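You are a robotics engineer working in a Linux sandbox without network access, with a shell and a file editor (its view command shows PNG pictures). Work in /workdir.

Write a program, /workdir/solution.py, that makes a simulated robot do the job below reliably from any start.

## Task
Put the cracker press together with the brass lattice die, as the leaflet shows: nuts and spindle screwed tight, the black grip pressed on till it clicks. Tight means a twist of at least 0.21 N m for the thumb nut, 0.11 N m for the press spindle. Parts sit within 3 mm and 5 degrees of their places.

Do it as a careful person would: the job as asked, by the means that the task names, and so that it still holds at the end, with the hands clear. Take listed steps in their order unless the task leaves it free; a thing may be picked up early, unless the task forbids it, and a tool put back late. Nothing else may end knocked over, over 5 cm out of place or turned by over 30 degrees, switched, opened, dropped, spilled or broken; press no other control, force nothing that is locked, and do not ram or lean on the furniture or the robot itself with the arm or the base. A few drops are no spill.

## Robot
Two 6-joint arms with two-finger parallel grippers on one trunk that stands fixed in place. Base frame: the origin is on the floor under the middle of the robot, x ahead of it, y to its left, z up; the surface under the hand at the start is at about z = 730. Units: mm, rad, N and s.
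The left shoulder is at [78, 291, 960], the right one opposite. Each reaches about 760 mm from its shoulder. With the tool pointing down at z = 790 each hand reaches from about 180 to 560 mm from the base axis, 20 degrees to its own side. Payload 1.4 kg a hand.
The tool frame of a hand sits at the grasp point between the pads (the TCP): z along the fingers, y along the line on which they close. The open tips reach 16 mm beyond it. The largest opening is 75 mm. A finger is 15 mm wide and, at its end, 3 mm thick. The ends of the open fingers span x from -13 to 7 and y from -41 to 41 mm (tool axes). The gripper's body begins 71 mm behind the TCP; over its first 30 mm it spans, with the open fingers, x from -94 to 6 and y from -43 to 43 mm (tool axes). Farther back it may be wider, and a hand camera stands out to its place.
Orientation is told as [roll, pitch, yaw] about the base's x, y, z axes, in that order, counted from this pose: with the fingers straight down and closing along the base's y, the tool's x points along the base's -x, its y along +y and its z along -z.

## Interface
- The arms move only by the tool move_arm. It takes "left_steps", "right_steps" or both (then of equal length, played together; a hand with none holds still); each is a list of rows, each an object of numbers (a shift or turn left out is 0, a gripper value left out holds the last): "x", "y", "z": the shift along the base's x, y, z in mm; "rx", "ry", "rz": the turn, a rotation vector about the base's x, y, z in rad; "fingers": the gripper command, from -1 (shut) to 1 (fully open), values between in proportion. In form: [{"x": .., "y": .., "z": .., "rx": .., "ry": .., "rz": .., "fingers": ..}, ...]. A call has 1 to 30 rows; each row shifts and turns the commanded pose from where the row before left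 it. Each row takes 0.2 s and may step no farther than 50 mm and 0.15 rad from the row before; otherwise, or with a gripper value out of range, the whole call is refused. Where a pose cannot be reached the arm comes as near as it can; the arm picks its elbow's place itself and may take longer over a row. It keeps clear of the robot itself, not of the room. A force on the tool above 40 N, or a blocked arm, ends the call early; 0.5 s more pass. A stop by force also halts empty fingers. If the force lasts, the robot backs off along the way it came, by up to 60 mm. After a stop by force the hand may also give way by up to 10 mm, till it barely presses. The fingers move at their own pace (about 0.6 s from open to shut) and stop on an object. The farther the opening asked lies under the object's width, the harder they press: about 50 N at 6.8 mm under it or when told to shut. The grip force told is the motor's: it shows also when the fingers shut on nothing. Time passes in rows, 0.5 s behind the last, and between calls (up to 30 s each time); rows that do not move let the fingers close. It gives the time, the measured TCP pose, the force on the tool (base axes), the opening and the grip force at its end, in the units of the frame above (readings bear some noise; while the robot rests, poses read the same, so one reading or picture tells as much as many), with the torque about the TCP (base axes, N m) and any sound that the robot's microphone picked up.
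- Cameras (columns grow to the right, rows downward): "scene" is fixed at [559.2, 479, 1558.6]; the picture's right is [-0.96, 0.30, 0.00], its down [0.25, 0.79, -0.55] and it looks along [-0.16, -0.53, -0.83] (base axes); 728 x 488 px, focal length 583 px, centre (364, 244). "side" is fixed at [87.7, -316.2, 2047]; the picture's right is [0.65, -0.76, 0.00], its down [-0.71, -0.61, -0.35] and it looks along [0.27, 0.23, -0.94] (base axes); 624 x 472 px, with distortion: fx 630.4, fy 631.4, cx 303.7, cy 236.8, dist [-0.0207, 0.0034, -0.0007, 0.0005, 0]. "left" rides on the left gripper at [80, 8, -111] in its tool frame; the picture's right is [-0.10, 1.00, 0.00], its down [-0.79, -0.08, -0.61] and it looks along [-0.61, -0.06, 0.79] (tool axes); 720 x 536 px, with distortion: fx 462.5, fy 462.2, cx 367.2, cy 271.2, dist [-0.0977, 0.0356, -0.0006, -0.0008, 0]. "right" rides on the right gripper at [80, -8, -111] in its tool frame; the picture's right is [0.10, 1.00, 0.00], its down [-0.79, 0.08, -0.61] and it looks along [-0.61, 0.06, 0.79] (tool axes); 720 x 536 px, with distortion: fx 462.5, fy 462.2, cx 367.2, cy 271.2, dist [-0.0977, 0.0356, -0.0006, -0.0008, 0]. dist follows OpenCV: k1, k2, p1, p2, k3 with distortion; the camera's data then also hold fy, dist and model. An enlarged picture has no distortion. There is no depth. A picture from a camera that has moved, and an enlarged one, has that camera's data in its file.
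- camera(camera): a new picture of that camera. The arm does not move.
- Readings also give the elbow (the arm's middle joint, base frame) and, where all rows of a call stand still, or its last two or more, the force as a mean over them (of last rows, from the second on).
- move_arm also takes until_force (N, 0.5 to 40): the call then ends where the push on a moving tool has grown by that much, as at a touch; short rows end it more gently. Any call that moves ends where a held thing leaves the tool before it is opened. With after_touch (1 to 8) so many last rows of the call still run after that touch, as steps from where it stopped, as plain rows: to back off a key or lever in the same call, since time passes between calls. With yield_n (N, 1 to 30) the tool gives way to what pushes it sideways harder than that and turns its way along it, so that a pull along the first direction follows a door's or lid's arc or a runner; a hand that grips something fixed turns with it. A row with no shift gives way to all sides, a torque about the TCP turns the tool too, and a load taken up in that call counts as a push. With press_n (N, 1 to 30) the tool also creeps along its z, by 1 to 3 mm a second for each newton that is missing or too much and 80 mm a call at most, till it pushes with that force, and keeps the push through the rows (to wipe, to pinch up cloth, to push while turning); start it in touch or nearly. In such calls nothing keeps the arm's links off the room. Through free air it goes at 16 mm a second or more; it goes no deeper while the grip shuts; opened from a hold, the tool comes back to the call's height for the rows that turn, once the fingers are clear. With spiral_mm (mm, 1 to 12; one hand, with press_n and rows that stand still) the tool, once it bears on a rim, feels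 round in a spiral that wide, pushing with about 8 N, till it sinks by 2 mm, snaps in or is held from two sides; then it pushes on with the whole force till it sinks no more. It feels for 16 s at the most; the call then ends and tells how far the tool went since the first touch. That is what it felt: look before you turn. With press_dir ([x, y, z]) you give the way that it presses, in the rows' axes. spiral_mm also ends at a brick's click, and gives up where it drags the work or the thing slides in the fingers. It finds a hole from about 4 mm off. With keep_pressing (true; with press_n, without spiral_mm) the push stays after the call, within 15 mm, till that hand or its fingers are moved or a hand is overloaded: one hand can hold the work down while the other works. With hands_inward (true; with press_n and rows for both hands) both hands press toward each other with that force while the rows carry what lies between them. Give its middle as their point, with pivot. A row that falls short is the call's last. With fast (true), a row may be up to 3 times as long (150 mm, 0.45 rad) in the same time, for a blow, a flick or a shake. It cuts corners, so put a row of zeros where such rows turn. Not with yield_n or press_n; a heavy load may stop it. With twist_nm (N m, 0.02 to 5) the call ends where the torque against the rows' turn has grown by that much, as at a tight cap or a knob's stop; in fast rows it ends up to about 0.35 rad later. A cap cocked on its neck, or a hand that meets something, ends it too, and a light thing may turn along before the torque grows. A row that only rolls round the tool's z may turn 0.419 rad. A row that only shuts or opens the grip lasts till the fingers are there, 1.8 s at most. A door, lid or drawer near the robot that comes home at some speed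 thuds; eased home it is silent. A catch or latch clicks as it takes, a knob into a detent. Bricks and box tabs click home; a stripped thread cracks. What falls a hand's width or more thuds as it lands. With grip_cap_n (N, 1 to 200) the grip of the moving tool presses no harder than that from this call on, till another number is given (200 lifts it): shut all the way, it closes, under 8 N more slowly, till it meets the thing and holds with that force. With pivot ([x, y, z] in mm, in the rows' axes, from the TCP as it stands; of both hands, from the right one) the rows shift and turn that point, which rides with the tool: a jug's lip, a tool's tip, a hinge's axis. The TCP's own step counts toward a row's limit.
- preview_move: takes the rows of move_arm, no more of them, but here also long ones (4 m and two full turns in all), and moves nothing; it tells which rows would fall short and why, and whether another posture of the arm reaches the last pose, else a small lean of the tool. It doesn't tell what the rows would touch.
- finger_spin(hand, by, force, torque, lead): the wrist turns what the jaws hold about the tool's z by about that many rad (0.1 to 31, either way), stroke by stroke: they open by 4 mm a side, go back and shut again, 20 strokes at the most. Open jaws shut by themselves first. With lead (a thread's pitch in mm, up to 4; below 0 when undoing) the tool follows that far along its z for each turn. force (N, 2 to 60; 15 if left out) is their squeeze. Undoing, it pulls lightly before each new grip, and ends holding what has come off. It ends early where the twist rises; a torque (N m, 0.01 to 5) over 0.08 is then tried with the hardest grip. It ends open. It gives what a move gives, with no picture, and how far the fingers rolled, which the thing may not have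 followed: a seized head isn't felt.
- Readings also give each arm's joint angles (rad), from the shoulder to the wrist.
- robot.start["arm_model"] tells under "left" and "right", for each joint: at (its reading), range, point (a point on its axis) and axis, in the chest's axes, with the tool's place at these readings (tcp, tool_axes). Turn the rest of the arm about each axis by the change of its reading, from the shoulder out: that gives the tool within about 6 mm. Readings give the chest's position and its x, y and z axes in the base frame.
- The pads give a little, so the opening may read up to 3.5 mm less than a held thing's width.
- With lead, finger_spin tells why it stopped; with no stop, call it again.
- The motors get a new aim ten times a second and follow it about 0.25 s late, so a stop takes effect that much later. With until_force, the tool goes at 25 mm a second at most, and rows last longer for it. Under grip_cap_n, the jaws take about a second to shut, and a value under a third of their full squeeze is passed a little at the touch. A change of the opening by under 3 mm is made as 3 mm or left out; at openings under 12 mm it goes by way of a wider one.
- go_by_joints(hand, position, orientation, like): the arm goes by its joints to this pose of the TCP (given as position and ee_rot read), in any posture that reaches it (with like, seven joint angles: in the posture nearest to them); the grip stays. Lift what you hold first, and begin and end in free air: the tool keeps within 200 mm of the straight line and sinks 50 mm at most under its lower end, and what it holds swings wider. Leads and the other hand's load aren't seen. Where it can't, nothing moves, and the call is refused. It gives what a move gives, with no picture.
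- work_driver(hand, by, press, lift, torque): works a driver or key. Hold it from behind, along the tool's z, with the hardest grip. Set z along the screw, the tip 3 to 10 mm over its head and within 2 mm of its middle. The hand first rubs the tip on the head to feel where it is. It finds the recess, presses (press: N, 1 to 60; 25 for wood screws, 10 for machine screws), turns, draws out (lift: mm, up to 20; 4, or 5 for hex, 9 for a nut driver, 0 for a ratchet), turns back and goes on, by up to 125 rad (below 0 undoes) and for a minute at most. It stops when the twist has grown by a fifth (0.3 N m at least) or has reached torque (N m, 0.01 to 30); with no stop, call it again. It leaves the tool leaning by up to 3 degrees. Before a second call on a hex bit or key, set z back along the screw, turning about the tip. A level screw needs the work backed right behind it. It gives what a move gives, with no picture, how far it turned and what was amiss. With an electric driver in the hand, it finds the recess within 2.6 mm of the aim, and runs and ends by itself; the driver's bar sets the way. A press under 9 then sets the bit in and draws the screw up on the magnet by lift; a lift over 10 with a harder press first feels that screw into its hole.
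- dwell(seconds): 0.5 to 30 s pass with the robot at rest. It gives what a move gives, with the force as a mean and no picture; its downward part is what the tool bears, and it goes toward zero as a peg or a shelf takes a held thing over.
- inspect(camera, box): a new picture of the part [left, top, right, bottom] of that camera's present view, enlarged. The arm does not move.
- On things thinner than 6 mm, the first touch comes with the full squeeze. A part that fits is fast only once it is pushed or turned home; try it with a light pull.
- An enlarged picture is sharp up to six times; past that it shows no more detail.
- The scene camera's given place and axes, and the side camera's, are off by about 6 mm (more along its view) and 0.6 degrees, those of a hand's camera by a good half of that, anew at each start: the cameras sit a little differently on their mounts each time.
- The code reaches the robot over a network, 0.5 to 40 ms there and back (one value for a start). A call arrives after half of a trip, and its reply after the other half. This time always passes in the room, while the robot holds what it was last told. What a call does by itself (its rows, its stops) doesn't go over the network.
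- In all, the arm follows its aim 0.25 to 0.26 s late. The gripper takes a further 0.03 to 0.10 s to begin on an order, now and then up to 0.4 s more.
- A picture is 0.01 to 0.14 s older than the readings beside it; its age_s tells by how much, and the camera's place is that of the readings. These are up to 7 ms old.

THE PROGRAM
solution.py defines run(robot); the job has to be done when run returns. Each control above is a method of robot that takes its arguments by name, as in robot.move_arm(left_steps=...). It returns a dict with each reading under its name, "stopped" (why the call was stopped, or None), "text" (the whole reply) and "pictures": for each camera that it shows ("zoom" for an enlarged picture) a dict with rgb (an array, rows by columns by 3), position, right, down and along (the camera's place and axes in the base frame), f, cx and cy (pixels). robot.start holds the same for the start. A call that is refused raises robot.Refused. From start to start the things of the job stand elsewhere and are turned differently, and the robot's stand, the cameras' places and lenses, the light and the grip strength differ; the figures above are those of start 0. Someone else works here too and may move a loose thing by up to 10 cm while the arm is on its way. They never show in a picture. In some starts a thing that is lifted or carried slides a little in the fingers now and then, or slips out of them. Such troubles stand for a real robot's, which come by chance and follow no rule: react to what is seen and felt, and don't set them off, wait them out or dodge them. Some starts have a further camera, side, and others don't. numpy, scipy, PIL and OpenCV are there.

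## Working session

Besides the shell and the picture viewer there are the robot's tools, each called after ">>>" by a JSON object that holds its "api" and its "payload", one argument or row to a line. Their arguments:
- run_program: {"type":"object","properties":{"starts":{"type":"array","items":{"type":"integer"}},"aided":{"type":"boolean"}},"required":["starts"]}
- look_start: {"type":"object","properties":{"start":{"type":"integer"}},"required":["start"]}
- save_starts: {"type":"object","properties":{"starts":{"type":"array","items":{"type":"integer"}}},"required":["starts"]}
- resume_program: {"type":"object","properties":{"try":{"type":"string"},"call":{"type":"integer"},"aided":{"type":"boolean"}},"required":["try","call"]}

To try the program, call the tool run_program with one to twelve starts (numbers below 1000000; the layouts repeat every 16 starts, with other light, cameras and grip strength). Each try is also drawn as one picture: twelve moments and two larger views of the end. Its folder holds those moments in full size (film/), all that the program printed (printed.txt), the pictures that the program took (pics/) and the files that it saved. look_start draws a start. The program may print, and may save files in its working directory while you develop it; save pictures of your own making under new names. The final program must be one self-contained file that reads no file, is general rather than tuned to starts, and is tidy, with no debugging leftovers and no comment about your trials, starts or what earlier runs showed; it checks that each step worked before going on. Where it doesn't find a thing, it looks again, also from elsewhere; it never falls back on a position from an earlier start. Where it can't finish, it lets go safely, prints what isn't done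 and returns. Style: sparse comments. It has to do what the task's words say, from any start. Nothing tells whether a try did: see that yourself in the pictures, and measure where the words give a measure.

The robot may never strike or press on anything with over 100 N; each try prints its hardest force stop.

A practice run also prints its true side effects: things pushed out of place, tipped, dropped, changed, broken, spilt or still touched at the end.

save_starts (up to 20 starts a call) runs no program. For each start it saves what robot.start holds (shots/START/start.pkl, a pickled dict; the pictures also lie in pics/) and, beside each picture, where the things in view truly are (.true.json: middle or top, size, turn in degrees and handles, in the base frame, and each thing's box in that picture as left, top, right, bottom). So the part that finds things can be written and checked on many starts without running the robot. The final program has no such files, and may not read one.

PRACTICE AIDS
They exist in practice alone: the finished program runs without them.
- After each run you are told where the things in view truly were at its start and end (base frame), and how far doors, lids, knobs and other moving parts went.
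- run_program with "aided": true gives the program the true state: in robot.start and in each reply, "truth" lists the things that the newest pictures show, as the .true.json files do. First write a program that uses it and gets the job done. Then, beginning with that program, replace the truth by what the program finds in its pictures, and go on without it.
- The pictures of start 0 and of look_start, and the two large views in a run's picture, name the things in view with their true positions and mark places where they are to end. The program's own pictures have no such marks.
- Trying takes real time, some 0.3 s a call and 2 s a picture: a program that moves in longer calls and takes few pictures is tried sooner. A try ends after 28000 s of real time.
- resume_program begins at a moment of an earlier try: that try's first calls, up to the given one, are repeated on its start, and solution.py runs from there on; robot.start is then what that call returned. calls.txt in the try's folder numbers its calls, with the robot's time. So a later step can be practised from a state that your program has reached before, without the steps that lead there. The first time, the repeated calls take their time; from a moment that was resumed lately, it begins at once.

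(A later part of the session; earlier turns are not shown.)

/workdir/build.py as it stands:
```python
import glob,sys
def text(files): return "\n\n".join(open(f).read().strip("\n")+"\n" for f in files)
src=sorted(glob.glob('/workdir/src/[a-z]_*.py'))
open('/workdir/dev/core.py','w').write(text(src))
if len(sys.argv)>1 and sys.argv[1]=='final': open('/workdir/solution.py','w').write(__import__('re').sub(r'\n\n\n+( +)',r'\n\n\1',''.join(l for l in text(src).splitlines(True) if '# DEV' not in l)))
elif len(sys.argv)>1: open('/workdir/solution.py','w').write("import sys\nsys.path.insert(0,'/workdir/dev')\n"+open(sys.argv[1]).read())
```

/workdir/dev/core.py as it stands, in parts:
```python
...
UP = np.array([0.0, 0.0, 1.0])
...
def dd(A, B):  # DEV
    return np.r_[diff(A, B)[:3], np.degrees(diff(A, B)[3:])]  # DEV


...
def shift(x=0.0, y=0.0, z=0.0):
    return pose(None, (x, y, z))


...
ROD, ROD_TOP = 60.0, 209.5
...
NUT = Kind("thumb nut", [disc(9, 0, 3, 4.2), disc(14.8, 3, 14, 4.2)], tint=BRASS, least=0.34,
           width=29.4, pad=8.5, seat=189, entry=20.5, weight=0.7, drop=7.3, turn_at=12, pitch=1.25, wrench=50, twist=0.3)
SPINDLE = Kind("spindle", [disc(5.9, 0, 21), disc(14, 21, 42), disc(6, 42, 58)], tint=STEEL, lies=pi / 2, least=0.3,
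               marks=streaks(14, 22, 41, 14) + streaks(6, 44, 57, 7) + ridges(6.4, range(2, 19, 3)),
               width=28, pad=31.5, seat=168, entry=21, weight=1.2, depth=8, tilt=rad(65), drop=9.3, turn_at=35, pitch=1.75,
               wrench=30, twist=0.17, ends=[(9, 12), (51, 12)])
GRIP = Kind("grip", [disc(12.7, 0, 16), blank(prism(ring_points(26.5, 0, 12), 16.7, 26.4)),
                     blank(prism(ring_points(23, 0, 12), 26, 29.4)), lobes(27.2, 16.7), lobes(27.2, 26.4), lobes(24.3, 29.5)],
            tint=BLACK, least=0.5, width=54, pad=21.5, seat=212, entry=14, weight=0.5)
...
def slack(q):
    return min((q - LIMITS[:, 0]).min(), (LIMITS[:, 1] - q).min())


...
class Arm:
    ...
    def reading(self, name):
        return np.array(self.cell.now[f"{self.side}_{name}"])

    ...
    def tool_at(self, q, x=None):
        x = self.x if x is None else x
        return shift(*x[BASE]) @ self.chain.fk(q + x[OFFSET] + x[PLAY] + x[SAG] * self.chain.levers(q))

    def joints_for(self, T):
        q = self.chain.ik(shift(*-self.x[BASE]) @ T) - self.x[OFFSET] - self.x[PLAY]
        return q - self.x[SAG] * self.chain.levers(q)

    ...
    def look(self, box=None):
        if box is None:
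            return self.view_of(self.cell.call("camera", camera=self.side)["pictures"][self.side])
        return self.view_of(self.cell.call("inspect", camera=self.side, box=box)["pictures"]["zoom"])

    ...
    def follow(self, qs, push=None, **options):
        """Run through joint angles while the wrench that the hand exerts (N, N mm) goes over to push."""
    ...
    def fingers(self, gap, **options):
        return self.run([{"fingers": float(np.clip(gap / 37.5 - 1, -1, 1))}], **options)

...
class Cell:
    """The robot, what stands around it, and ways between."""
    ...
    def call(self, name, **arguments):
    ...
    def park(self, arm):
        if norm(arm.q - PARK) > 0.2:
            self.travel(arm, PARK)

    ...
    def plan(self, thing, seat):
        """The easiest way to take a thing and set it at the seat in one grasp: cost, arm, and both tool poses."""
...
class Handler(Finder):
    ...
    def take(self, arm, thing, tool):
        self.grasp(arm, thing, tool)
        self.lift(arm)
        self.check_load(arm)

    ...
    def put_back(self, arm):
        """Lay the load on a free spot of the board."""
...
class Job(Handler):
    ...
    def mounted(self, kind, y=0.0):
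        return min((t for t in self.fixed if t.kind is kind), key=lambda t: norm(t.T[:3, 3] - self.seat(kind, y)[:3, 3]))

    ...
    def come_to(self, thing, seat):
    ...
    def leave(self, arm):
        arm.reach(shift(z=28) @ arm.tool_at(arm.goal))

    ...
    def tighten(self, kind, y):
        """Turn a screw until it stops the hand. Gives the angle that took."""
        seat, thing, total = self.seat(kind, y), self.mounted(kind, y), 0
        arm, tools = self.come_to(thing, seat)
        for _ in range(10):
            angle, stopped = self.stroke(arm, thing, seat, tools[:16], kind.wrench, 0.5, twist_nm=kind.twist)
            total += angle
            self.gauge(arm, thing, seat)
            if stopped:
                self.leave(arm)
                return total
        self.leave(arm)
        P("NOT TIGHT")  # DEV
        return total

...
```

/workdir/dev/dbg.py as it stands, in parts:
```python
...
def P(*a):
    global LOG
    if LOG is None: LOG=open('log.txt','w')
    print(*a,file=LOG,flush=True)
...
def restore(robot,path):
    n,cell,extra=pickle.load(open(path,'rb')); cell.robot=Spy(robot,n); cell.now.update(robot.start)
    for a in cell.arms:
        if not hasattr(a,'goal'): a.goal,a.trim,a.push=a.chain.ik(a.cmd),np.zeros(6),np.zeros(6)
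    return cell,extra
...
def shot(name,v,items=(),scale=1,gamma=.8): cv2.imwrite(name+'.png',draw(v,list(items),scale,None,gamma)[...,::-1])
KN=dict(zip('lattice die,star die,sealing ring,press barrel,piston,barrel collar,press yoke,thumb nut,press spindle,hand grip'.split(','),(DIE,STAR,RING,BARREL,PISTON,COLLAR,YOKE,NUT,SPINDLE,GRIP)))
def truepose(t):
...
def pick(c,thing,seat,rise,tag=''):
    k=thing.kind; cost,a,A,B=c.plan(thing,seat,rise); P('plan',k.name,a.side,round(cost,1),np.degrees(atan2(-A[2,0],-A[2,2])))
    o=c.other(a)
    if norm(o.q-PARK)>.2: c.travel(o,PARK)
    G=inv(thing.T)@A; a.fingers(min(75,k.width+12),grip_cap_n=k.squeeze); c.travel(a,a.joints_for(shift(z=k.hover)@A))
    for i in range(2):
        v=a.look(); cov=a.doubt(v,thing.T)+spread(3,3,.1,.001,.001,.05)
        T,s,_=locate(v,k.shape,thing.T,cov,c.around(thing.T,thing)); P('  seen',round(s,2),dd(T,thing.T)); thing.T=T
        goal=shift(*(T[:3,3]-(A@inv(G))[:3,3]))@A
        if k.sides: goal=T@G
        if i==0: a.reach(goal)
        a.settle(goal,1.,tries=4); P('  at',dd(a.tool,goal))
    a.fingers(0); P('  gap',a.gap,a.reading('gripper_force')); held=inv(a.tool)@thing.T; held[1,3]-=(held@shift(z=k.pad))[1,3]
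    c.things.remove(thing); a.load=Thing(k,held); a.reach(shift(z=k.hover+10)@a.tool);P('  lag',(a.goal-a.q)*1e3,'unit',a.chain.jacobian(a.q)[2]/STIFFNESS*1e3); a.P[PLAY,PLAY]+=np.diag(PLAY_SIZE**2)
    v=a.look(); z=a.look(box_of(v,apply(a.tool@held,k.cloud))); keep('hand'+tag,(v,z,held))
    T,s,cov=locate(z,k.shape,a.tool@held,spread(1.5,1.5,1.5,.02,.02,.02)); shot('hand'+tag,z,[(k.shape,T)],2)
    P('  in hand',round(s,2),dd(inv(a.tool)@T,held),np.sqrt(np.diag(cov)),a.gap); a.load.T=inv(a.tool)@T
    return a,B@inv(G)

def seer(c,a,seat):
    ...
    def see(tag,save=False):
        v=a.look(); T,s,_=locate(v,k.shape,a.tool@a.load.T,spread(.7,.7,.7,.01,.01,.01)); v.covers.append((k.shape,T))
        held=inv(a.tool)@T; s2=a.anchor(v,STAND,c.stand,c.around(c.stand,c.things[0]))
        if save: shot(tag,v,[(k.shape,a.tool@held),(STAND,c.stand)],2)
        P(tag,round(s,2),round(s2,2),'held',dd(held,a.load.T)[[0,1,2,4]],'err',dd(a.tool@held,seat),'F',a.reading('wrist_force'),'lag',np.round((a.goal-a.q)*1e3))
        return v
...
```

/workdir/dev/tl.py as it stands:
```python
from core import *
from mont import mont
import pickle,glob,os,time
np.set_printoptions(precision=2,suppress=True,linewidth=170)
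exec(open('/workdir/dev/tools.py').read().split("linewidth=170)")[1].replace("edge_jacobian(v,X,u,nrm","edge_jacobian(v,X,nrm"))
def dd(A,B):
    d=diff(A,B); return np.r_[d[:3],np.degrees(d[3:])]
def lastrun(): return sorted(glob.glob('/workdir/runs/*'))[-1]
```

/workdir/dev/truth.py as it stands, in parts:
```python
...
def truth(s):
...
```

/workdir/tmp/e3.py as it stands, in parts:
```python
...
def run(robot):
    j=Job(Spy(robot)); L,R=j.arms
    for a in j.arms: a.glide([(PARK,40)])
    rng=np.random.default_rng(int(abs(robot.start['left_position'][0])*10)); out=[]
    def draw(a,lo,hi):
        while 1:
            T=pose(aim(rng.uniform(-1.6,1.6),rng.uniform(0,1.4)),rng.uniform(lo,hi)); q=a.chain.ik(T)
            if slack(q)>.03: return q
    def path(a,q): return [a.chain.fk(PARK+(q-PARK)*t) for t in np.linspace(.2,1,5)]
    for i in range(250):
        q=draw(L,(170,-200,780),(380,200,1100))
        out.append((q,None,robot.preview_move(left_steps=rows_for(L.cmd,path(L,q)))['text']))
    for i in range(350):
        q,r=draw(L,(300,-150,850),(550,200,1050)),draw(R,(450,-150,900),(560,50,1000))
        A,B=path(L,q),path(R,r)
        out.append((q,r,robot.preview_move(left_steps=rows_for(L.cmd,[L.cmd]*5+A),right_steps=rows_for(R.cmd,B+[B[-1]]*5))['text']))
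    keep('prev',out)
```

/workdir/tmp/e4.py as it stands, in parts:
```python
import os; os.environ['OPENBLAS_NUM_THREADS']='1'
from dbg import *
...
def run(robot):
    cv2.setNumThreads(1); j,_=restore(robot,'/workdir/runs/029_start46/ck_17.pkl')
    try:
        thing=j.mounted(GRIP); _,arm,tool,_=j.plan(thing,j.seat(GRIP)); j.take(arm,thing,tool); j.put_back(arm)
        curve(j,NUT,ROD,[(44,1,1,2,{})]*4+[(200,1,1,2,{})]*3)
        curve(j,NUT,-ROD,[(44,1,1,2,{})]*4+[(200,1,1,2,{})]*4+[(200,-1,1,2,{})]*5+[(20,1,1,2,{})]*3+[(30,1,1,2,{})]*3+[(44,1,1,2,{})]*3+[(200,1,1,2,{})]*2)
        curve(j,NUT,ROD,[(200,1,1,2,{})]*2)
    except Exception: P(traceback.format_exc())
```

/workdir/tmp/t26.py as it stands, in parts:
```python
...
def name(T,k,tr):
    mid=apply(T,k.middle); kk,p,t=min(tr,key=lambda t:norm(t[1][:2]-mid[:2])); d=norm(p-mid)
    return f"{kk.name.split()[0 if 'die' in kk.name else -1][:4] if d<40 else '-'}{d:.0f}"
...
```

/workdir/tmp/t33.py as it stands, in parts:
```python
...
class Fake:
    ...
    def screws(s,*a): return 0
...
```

```bash
cd /workdir; sed -n '815,850p' runs/036*/calls.txt | cut -c1-220; ls runs/036*/pics | head -20; grep -n "^nut\|STOP" runs/035*/log.txt | cut -c1-150 | head -30
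```

```text
815 1533.2 s camera
816 1534.1 s move_arm
817 1535.3 s move_arm
818 1541.2 s move_arm
819 1542.2 s move_arm
820 1545.7 s move_arm
821 1545.7 s camera
822 1546.7 s move_arm
823 1548.0 s move_arm
824 1554.0 s move_arm
825 1554.9 s move_arm
826 1558.5 s move_arm
827 1558.5 s camera
828 1559.5 s move_arm
829 1560.6 s move_arm
830 1566.5 s move_arm
831 1567.5 s move_arm
832 1571.0 s move_arm
833 1571.1 s camera
834 1572.0 s move_arm
835 1573.5 s move_arm
836 1579.4 s move_arm
837 1580.3 s move_arm
838 1584.0 s move_arm
839 1584.0 s camera
840 1585.0 s move_arm
841 1585.9 s move_arm
842 1592.0 s move_arm
843 1592.9 s move_arm
844 1596.4 s move_arm
845 1596.5 s camera
846 1597.4 s move_arm
847 1598.9 s move_arm
848 1604.8 s move_arm
849 1606.0 s move_arm
850 1609.5 s move_arm
1001_right.json
1001_right.png
1008_right.json
1008_right.png
1014_right.json
1014_right.png
1021_right.json
1021_right.png
1027_right.json
1027_right.png
1033_right.json
1033_right.png
1039_right.json
1039_right.png
1045_right.json
1045_right.png
1051_right.json
1051_right.png
1057_right.json
1057_right.png
10:nut 1 0 0 None g 55.6 29.7 27.7 tz 0.26 [ 4.1  0.6 -0.4] [-0.91  0.03 -1.86] 30  yaw -65.0 -90.0 []
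11:nut 1 -3 0 None g 56.1 28.6 27.9 tz 0.22 [ 2.2 -2.1  1.5] [ 0.67 -0.12 -0.51] 30  yaw -68.0 -91.0 []
12:nut 1 0 6 None g 55.7 28.6 27.7 tz 0.28 [ 4.2  2.  -0.5] [ 0.63  0.94 -0.01] 30  yaw -68.0 -90.0 []
13:   STOP 833 move_arm stopped in row 3 (right hand): the torque grew by the amount asked; the commanded pose is now the measured one
14:nut 1 0 0 0.4 g 56.1 28.6 28.6 tz -0.16 [-7.3  1.3 -3.1] [-0.12  0.07  0.96] 1 STOP yaw -68.0 -90.0 []
15:   STOP 839 move_arm stopped in row 3 (right hand): the torque grew by the amount asked; the commanded pose is now the measured one
16:nut 1 0 0 0.5 g 56.5 28.6 28.6 tz 0.0 [-4.4  0.6 -1.5] [-0.04 -0.15  2.33] 1 STOP yaw -68.0 -90.0 []
17:   STOP 845 move_arm stopped in row 16 (right hand): the torque grew by the amount asked; the commanded pose is now the measured one
18:nut 1 0 0 0.7 g 55.7 28.6 27.9 tz 0.26 [ 1.  -1.4  0.9] [ 0.16 -0.24  3.07] 15 STOP yaw -68.0 -91.0 []
19:nut -1 0 0 None g 56.1 27.7 28.8 tz -0.06 [ 6.5 -0.1  1.5] [ 0.21 -0.29 -0.6 ] 30  yaw -65.0 -90.0 []
20:nut -1 -3 0 None g 55.8 27.7 28.8 tz -0.1 [6.3 1.4 2.1] [0.08 1.34 2.06] 30  yaw -62.0 -90.0 []
21:nut -1 0 6 None g 55.9 28.1 28.8 tz -0.16 [-4.9 -1.3  1.5] [-6.14  0.37  0.87] 30  yaw -60.0 -90.0 []
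24:nut 1 0 0 None g 56.3 28.6 27.5 tz 0.47 [-3.   0.4 -1.6] [ 2.82 -0.74  0.86] 29  yaw -113.0 -90.0 []
25:nut -1 0 0 None g 56.2 27.5 28.8 tz -0.22 [-0.8  4.7  0.1] [ 2.39  0.54 -0.33] 30  yaw -110.0 -90.0 []
26:nut -1 -3 0 None g 55.6 28.1 27.7 tz -0.08 [ 2.  -2.4  1.5] [ 3.41 -1.    1.15] 30  yaw -53.0 -91.0 []
27:nut -1 0 6 None g 55.8 28.6 28.6 tz -0.09 [-2.3  4.2  0.6] [ 3.86 -0.45  1.17] 30  yaw 7.0 -91.0 []
28:nut 1 0 0 None g 6.3 29.5 29.2 tz 0.07 [-0.5 -1.4 -1.3] [ 3.25 -0.95  0.01] 30  yaw 2.0 -91.0 []
29:nut 1 0 0 None g 6.6 29.5 28.6 tz 0.12 [-1.5 -0.7 -0.2] [ 2.66 -1.05 -0.76] 30  yaw -2.0 -91.0 []
30:nut 1 0 0 None g 9.7 29.5 28.8 tz 0.05 [ 1.  -0.2  0.4] [ 2.57 -0.14 -0.28] 29  yaw -2.0 -91.0 []
31:nut 1 0 0 None g 9.1 29.5 28.6 tz 0.09 [-0.5 -2.1  0.3] [ 1.4  -1.13  0.61] 29  yaw -2.0 -91.0 []
32:nut 1 0 0 None g 15.4 29.3 28.4 tz 0.03 [ 0.8 -2.2 -0.3] [ 1.89 -1.74 -0.59] 29  yaw -6.0 -91.0 []
33:nut 1 0 0 None g 16.3 29.2 29.0 tz 0.17 [-2.7  0.3  0.6] [ 2.19 -2.66 -1.09] 29  yaw -28.0 -91.0 []
34:nut 1 0 0 None g 21.3 29.0 29.0 tz 0.41 [-6.3  0.6  1.1] [ 2.49 -2.83 -0.34] 29  yaw -29.0 -91.0 []
35:nut 1 0 0 None g 26.6 29.0 28.8 tz 0.38 [-6.1  0.8 -0.3] [ 2.49 -2.85 -1.2 ] 29  yaw -30.0 -91.0 []
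36:nut 1 0 0 None g 31.3 29.0 29.0 tz 0.22 [-5.6  2.1 -0.2] [ 1.97 -2.85 -1.08] 29  yaw -63.0 -91.0 []
37:nut 1 0 0 None g 37.1 28.6 28.8 tz 0.52 [-2.7 -1.3  2.7] [ 2.58 -2.65 -1.2 ] 29  yaw -64.0 -91.0 []
38:nut 1 0 0 None g 46.3 28.6 28.3 tz 0.34 [-1.8  0.5 -0.4] [ 1.97 -3.87 -0.56] 29  yaw -107.0 -91.0 []
39:nut 1 0 0 None g 56.0 28.8 27.7 tz 0.35 [-1.1 -0.8 -0.5] [ 2.48 -4.16 -1.19] 29  yaw -147.0 -91.0 []
40:nut 1 0 0 None g 55.9 28.8 28.4 tz 0.88 [ 2.2 -4.4  1.2] [ 1.8  -3.85 -1.82] 29  yaw -174.0 -91.0 []
```

```bash
cd /workdir; python3 -c "
import cv2,glob,numpy as np
fs=sorted(glob.glob('runs/036*/pics/*_left.png'),key=lambda f:int(f.split('/')[-1].split('_')[0]))
fs=[f for f in fs if 812<=int(f.split('/')[-1].split('_')[0])<=860]
print([f.split('/')[-1] for f in fs])
ims=[cv2.resize(cv2.imread(f)[200:536,160:560],(400,336)) for f in fs[:8]]
while len(ims)<8: ims.append(ims[0]*0)
cv2.imwrite('tmp/a.png',np.vstack([np.hstack(ims[:4]),np.hstack(ims[4:])]))"
```

```text
[]Traceback (most recent call last):
  File "<string>", line 7, in <module>
    while len(ims)<8: ims.append(ims[0]*0)
                                 ~~~^^^
IndexError: list index out of range
```

View /workdir/tmp/a.png

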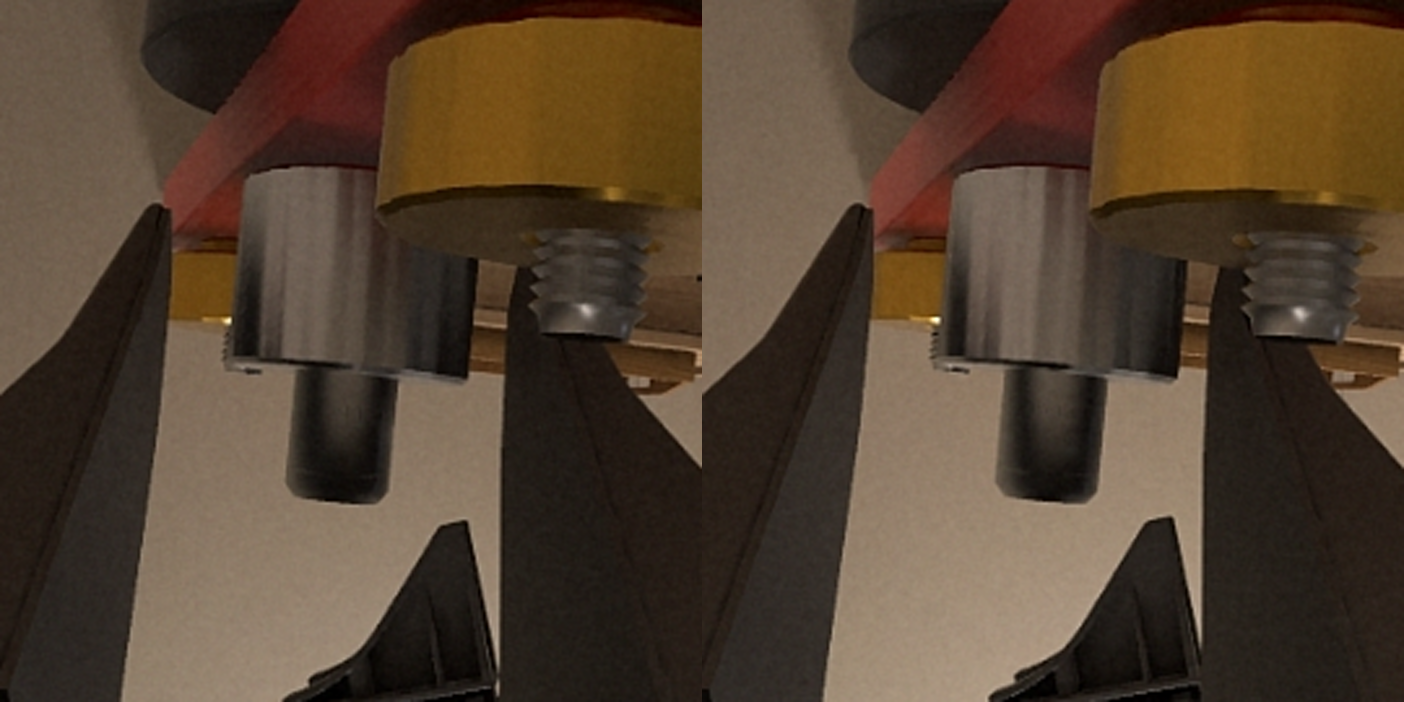

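```bash
cd /workdir; ls runs/036*/pics | grep png | tr '\n' ' '
```

```text
1001_right.png 1008_right.png 1014_right.png 1021_right.png 1027_right.png 1033_right.png 1039_right.png 1045_right.png 1051_right.png 1057_right.png 1063_right.png 1070_right.png 1075_left.png 1082_left.png 1088_left.png 849_right.png 852_right.png 855_right.png 859_right.png 861_right.png 869_left.png 876_left.png 882_left.png 888_left.png 895_left.png 901_left.png 907_left.png 913_left.png 919_right.png 926_right.png 933_right.png 939_right.png 945_right.png 951_right.png 957_right.png 963_right.png 969_right.png 977_right.png 983_right.png 989_right.png 995_right.png 
```

```bash
cd /workdir; python3 -c "
import cv2,glob,numpy as np
fs=[glob.glob(f'runs/036*/pics/{n}_left.png')[0] for n in (876,895,901,907,913,1082)]
ims=[cv2.resize(cv2.imread(f)[180:536,160:560],(360,320)) for f in fs]
cv2.imwrite('tmp/a.png',np.vstack([np.hstack(ims[:3]),np.hstack(ims[3:])]))"
```

```text
(no output)
```

View /workdir/tmp/a.png

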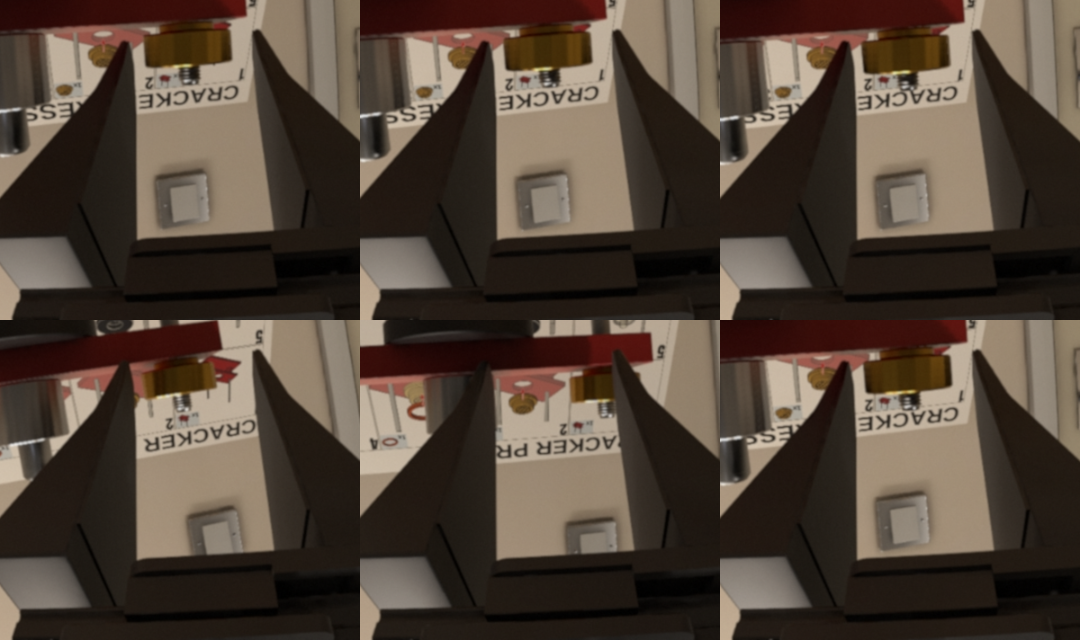

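```bash
cd /workdir; awk '$1>=895 && $1<=919{printf "%s %.1f %s | ", $1, $2-p, $4} {p=$2}' runs/036*/calls.txt; echo; cat runs/036*/printed.txt | tail -5; grep -n "SHORT" runs/03[3-6]*/log.txt | head; ls -la --time-style=full-iso src/c_arm.py runs/036*/log.txt
```

```text
895 0.9 move_arm | 896 0.9 move_arm | 897 6.0 move_arm | 898 0.9 move_arm | 899 3.8 move_arm | 900 0.0 camera | 901 1.0 move_arm | 902 0.9 move_arm | 903 6.0 move_arm | 904 0.9 move_arm | 905 3.5 move_arm | 906 0.1 camera | 907 3.3 move_arm | 908 1.0 move_arm | 909 0.9 move_arm | 910 6.1 move_arm | 911 0.9 move_arm | 912 3.6 move_arm | 913 0.0 camera | 914 0.9 move_arm | 915 1.5 move_arm | 916 5.9 move_arm | 917 1.0 move_arm | 918 3.5 move_arm | 919 0.0 camera | 
-rw-r--r-- 1 agent agent  3090 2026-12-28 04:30:14.372566767 +0000 runs/036_start46/log.txt
-rw-r--r-- 1 agent agent 13417 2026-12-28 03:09:31.516483802 +0000 src/c_arm.py
```

```bash
cd /workdir; cat > tmp/e5.py <<'E'
import os; os.environ['OPENBLAS_NUM_THREADS']='1'
from dbg import *
import traceback,dbg
np.set_printoptions(precision=2,suppress=True,linewidth=200)
def curve(j,kind,y,plan):
    seat,thing=j.seat(kind,y),j.mounted(kind,y); thing.T=seat.copy(); arm,tools=j.come_to(thing,seat); tools=tools[:28]; last=None
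    for cap,way,dz,depth,o in plan:
        qs=[arm.joints_for(shift(z=dz)@T@shift(z=depth)) for T in tools]; path=qs[::way]
        last=way; arm.follow([path[0]]*2,()); e=dd(arm.tool,arm.tool_at(path[0]))[:3]; arm.fingers(0,grip_cap_n=cap); g=arm.reading('gripper_force'); gap=arm.gap; s=''
        try: arm.follow(path[1:],-.5*UP,**o)
        except Stopped: s='STOP'
        tz=arm.reading('torque')[2]; F=arm.reading('wrist_force'); g2=arm.gap
        k=int(np.argmin(norm(np.array(path)-arm.q,axis=1))); arm.fingers(kind.width+14); arm.follow(path[k::-2]+[path[0]],()); arm.look()
        t=j.robot.screws(0); t=t[-1][2] if kind is SPINDLE else t[1 if y>0 else 2][1]
        P(kind.name[-3:],way,dz,depth,o.get('twist_nm'),'g',g,gap,g2,'tz',tz,k,s,'yaw',t,j.robot.truth['press yoke']['yaw'],j.heard); j.heard.clear()
    j.leave(arm); j.park(arm)
def run(robot):
    cv2.setNumThreads(1); j,_=restore(robot,'/workdir/runs/029_start46/ck_17.pkl')
    known=set(robot.start); call=Cell.call
    def spy(s,name,**k):
        r=call(s,name,**k)
        if name=='move_arm':
            a=s.arms['right_steps' in k]; P('   ',s.robot.n,a.side,dd(a.read,a.cmd),a.reading('wrist_force'),np.round(slack(a.q),2),{x:v for x,v in r.items() if x not in known and x!='truth'})
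        return r
    try:
        thing=j.mounted(GRIP); _,arm,tool,_=j.plan(thing,j.seat(GRIP)); j.take(arm,thing,tool); j.put_back(arm)
        Cell.call=spy
        curve(j,NUT,ROD,[(44,1,1,2,{})]*4+[(200,1,1,2,{})]*6)
    except Exception: P(traceback.format_exc())
E
python3 build.py tmp/e5.py
```

```text
(no output)
```

>>> {"api": "resume_program", "payload": {
  "try": "029_start46",
  "call": 788,
  "aided": true
}}

```text
start 46: the program ran to its end; ended at 1654 s after 83 calls; force stops 0; side effects: none; picture: runs/037_start46/film.png
truly, at the start (base frame, mm): lattice die middle [439.0, 222.0, 759.0], turned -124.0 degrees; sealing ring middle [359.0, 57.0, 746.0], turned -16.0 degrees; press barrel middle [539.0, 142.0, 782.0], turned 180.0 degrees; piston middle [465.0, 125.0, 767.0], turned -90.0 degrees; barrel collar middle [549.0, 258.0, 749.0], turned 175.0 degrees; press yoke middle [314.0, -73.0, 748.0], turned -77.0 degrees; thumb nut middle [392.0, -346.0, 744.0], turned 173.0 degrees; thumb nut middle [385.0, -112.0, 749.0], turned -17.0 degrees; press spindle middle [552.0, -323.0, 756.0], turned -51.0 degrees; hand grip middle [503.0, -243.0, 757.0], turned 3.0 degrees; star die middle [350.0, 215.0, 759.0], turned -90.0 degrees; press stand middle [485.0, -25.0, 847.0], turned -90.0 degrees
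truly, at the end (base frame, mm): lattice die middle [485.0, -24.0, 823.0], turned -124.0 degrees; sealing ring middle [485.0, -24.0, 826.0], turned -72.0 degrees; press barrel middle [484.0, -24.0, 870.0], turned 134.0 degrees; barrel collar middle [483.0, -23.0, 911.0], turned 145.0 degrees; press yoke middle [485.0, -25.0, 925.0], turned -91.0 degrees; thumb nut middle [485.0, -85.0, 938.0], turned -27.0 degrees; thumb nut middle [487.0, 35.0, 938.0], turned -116.0 degrees; press spindle middle [485.0, -25.0, 938.0], turned 173.0 degrees; hand grip middle [334.0, -29.0, 757.0], turned 37.0 degrees; star die middle [350.0, 215.0, 759.0], turned -90.0 degrees; orange t-shirt middle [560.0, -478.0, 752.0], its own corners (two of the hem, then the upper outer ends) [[583.0, -529.0, 733.0], [554.0, -474.0, 732.0], [622.0, -446.0, 731.0], [445.0, -522.0, 731.0]], the middle of its top edge [525.0, -433.0, 732.0], 22% lying open
```

```bash
cd /workdir; grep -A60 "^sweep" runs/037*/log.txt | cut -c1-230 | sed -n '20,60p'
```

```text
    823 left [ 1.95  1.41  1.74 -0.12 -0.09  0.71] [ 1.6 -1.9  2.8] 0.57 {'left_mean force': [-0.07, 0.14, 0.53], 'right_mean force': [0.75, -0.16, 0.01], "left joints allow a turn about the tool's z of": [2.967, -1.222]}
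    824 left [1.44 1.65 3.28 0.75 0.19 2.25] [-3.8 -1.6 -1.3] 0.43 {"left joints allow a turn about the tool's z of": [1.047, -3.142]}
    825 left [ 1.24  0.65  0.98  0.67 -0.13  1.25] [-2.3 -1.5 -0.2] 0.43 {'left_mean force': [-4.75, -0.27, -0.52], 'right_mean force': [0.69, -0.04, -0.25], "left joints allow a turn about the tool's z of": [1.047, -3.142]}
    826 left [ 0.95  2.51  0.74 -0.21 -0.2   0.47] [-1.4  2.  -0.3] 0.57 {"left joints allow a turn about the tool's z of": [2.967, -1.222]}
nut 1 1 2 None g 43.9 28.6 28.4 tz 0.66 27  yaw -115.0 -90.0 []
    828 left [ 1.45  2.21  0.84 -0.21 -0.2   0.52] [-1.6  2.4 -0.5] 0.57 {'left_mean force': [-1.99, 3.21, -0.7], 'right_mean force': [0.87, 0.05, -0.23], "left joints allow a turn about the tool's z of": [2.967, -1.222]}
    829 left [ 2.25  1.01  1.34 -0.32 -0.19  0.78] [ 2.7 -3.   2.7] 0.57 {'left_mean force': [-0.62, 1.32, 0.09], 'right_mean force': [0.45, -0.16, 0.2], "left joints allow a turn about the tool's z of": [2.967, -1.222]}
    830 left [1.64 1.95 2.68 0.77 0.47 2.45] [-12.4  -0.2  -0.7] 0.43 {"left joints allow a turn about the tool's z of": [1.047, -3.142]}
    831 left [1.34 1.05 1.68 0.54 0.06 1.2 ] [ 1.  -0.6  0.7] 0.42 {'left_mean force': [-3.04, -0.25, -0.1], 'right_mean force': [0.83, -0.22, -0.01], "left joints allow a turn about the tool's z of": [1.047, -3.142]}
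    832 left [ 1.35  2.01  0.74 -0.28 -0.04  0.41] [-3.9  6.7 -0.5] 0.57 {"left joints allow a turn about the tool's z of": [2.967, -1.222]}
nut 1 1 2 None g 44.2 28.6 28.4 tz 0.63 27  yaw -115.0 -90.0 []
    834 left [ 1.45  2.11  1.04 -0.31 -0.06  0.36] [-1.3  1.8 -0.1] 0.58 {'left_mean force': [-1.53, 2.45, -0.41], 'right_mean force': [0.53, 0.28, 0.15], "left joints allow a turn about the tool's z of": [2.967, -1.222]}
    835 left [ 1.75  1.01  0.94 -0.23 -0.15  0.98] [-0.8  2.1  0.3] 0.56 {'left_mean force': [-3.07, 4.44, -0.17], 'right_mean force': [0.47, -0.2, 0.07], "left joints allow a turn about the tool's z of": [2.967, -1.222]}
    836 left [1.54 1.55 2.78 1.1  0.57 2.52] [-5.5 -1.3 -1. ] 0.44 {"left joints allow a turn about the tool's z of": [1.047, -3.142]}
    837 left [1.34 1.25 0.08 0.52 0.15 1.16] [-1.2 -0.2 -0.9] 0.42 {'left_mean force': [-4.76, -0.57, -0.84], 'right_mean force': [0.46, -0.18, -0.05], "left joints allow a turn about the tool's z of": [1.047, -3.142]}
    838 left [ 2.45  3.31  0.64 -0.38 -0.21  0.69] [ 3.2 -3.5  0.9] 0.57 {"left joints allow a turn about the tool's z of": [2.967, -1.222]}
nut 1 1 2 None g 56.0 28.4 28.4 tz 0.58 27  yaw -116.0 -90.0 []
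    840 left [ 1.55  2.31  0.24 -0.31 -0.06  0.59] [-0.8  0.8  0.5] 0.57 {'left_mean force': [-1.58, 2.09, -0.57], 'right_mean force': [0.31, -0.16, 0.26], "left joints allow a turn about the tool's z of": [2.967, -1.222]}
    841 left [ 2.65  1.81  0.24 -0.46 -0.44  0.97] [ 0.8 -0.8  0.5] 0.57 {'left_mean force': [0.59, -0.07, -0.51], 'right_mean force': [0.64, -0.3, 0.12], "left joints allow a turn about the tool's z of": [2.967, -1.222]}
    842 left [ 1.84 -0.35  2.08  0.79  0.35  2.24] [-11.7  -3.3  -1.3] 0.44 {"left joints allow a turn about the tool's z of": [1.047, -3.142]}
    843 left [ 3.14  0.55  2.88  0.42 -0.49  1.5 ] [-2.5 -0.1  0.2] 0.43 {'left_mean force': [-2.39, -0.77, -0.11], 'right_mean force': [0.44, -0.22, 0.05], "left joints allow a turn about the tool's z of": [1.047, -3.142]}
    844 left [-24.05   1.21  -2.36   3.17   4.72  -2.75] [-13.3   8.7   1.4] 0.6 {"left joints allow a turn about the tool's z of": [2.967, -1.222]}
nut 1 1 2 None g 55.4 28.4 28.4 tz 0.86 27  yaw -116.0 -91.0 []
    846 left [-23.95   1.31  -2.26   3.1    4.71  -2.56] [-10.9   3.4   3.2] 0.6 {'left_mean force': [-11.88, 3.93, 3.59], 'right_mean force': [0.45, -0.22, 0.0], "left joints allow a turn about the tool's z of": [2.967, -1.222]}
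    847 left [-21.05  -6.79  -7.36   1.2    3.94  -2.55] [-8.2  0.4  1.9] 0.61 {'left_mean force': [-8.54, 1.04, 1.67], 'right_mean force': [0.43, -0.23, -0.02], "left joints allow a turn about the tool's z of": [2.967, -1.222]}
    848 left [-16.66  -4.15  -1.62  -0.26   4.24   0.04] [-14.3  -0.9  -2. ] 0.39 {"left joints allow a turn about the tool's z of": [1.047, -3.142]}
    849 left [-37.06  -3.75   3.28  -1.04  10.44  -0.43] [-10.6   3.    2.6] 0.34 {'left_mean force': [-8.81, 1.69, 2.04], 'right_mean force': [0.3, 0.01, 0.05], "left joints allow a turn about the tool's z of": [1.047, -3.142]}
    850 left [-24.15 -23.29  -5.26  -2.15   4.84  -5.3 ] [-11.9   4.1   0.6] 0.67 {"left joints allow a turn about the tool's z of": [2.967, -1.222]}
nut 1 1 2 None g 43.0 0.0 0.0 tz 0.05 27  yaw -116.0 -91.0 []
    852 left [-24.05 -23.19  -5.06  -2.15   4.84  -5.3 ] [-9.2 -0.2  2.3] 0.67 {'left_mean force': [-8.94, 0.0, 1.95], 'right_mean force': [0.55, -0.21, -0.33], "left joints allow a turn about the tool's z of": [2.967, -1.222]}
    853 left [-16.05 -19.29  -0.46  -2.25   2.82  -3.86] [-6.8 -0.1  1.4] 0.65 {'left_mean force': [-7.0, -1.15, 1.95], 'right_mean force': [0.51, -0.02, -0.02], "left joints allow a turn about the tool's z of": [2.967, -1.222]}
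    854 left [-16.36  -9.15   3.08  -1.74   3.65  -1.06] [-13.3  -1.1  -1.2] 0.36 {"left joints allow a turn about the tool's z of": [1.047, -3.142]}
    855 left [-37.16  -8.45   7.48  -1.9    9.69  -1.32] [-9.2 -0.1  3.3] 0.33 {'left_mean force': [-9.6, -0.06, 1.96], 'right_mean force': [0.24, 0.08, -0.06], "left joints allow a turn about the tool's z of": [1.047, -3.142]}
    856 left [-24.55 -22.79  -5.46  -1.65   5.03  -5.69] [-10.6   2.4   1.9] 0.67 {"left joints allow a turn about the tool's z of": [2.967, -1.222]}
nut 1 1 2 None g 41.2 0.0 0.0 tz 0.06 27  yaw -116.0 -91.0 []
    858 left [-24.55 -22.79  -5.46  -1.59   5.05  -5.6 ] [-8.7 -0.5  3.3] 0.67 {'left_mean force': [-8.37, -1.46, 2.81], 'right_mean force': [0.38, -0.21, 0.29], "left joints allow a turn about the tool's z of": [2.967, -1.222]}
    859 left [-16.25 -21.19  -0.66  -2.13   2.68  -3.66] [-6.4 -3.9  2.1] 0.64 {'left_mean force': [-7.01, -1.91, 2.23], 'right_mean force': [0.55, -0.26, -0.06], "left joints allow a turn about the tool's z of": [2.967, -1.222]}
    860 left [-16.56  -8.85   2.18  -1.33   3.65  -0.79] [-8.1 -1.2 -1.7] 0.37 {"left joints allow a turn about the tool's z of": [1.047, -3.142]}
    861 left [-36.86  -7.95   6.78  -2.04  10.12  -0.96] [-5.2  0.   3. ] 0.32 {'left_mean force': [-3.71, -0.51, 3.23], 'right_mean force': [0.37, -0.18, -0.06], "left joints allow a turn about the tool's z of": [1.047, -3.142]}
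    862 left [-24.25 -22.89  -5.36  -1.89   4.58  -5.47] [-10.4   1.5   0.1] 0.67 {"left joints allow a turn about the tool's z of": [2.967, -1.222]}
nut 1 1 2 None g 41.8 0.0 0.0 tz -0.01 27  yaw -116.0 -91.0 []
```

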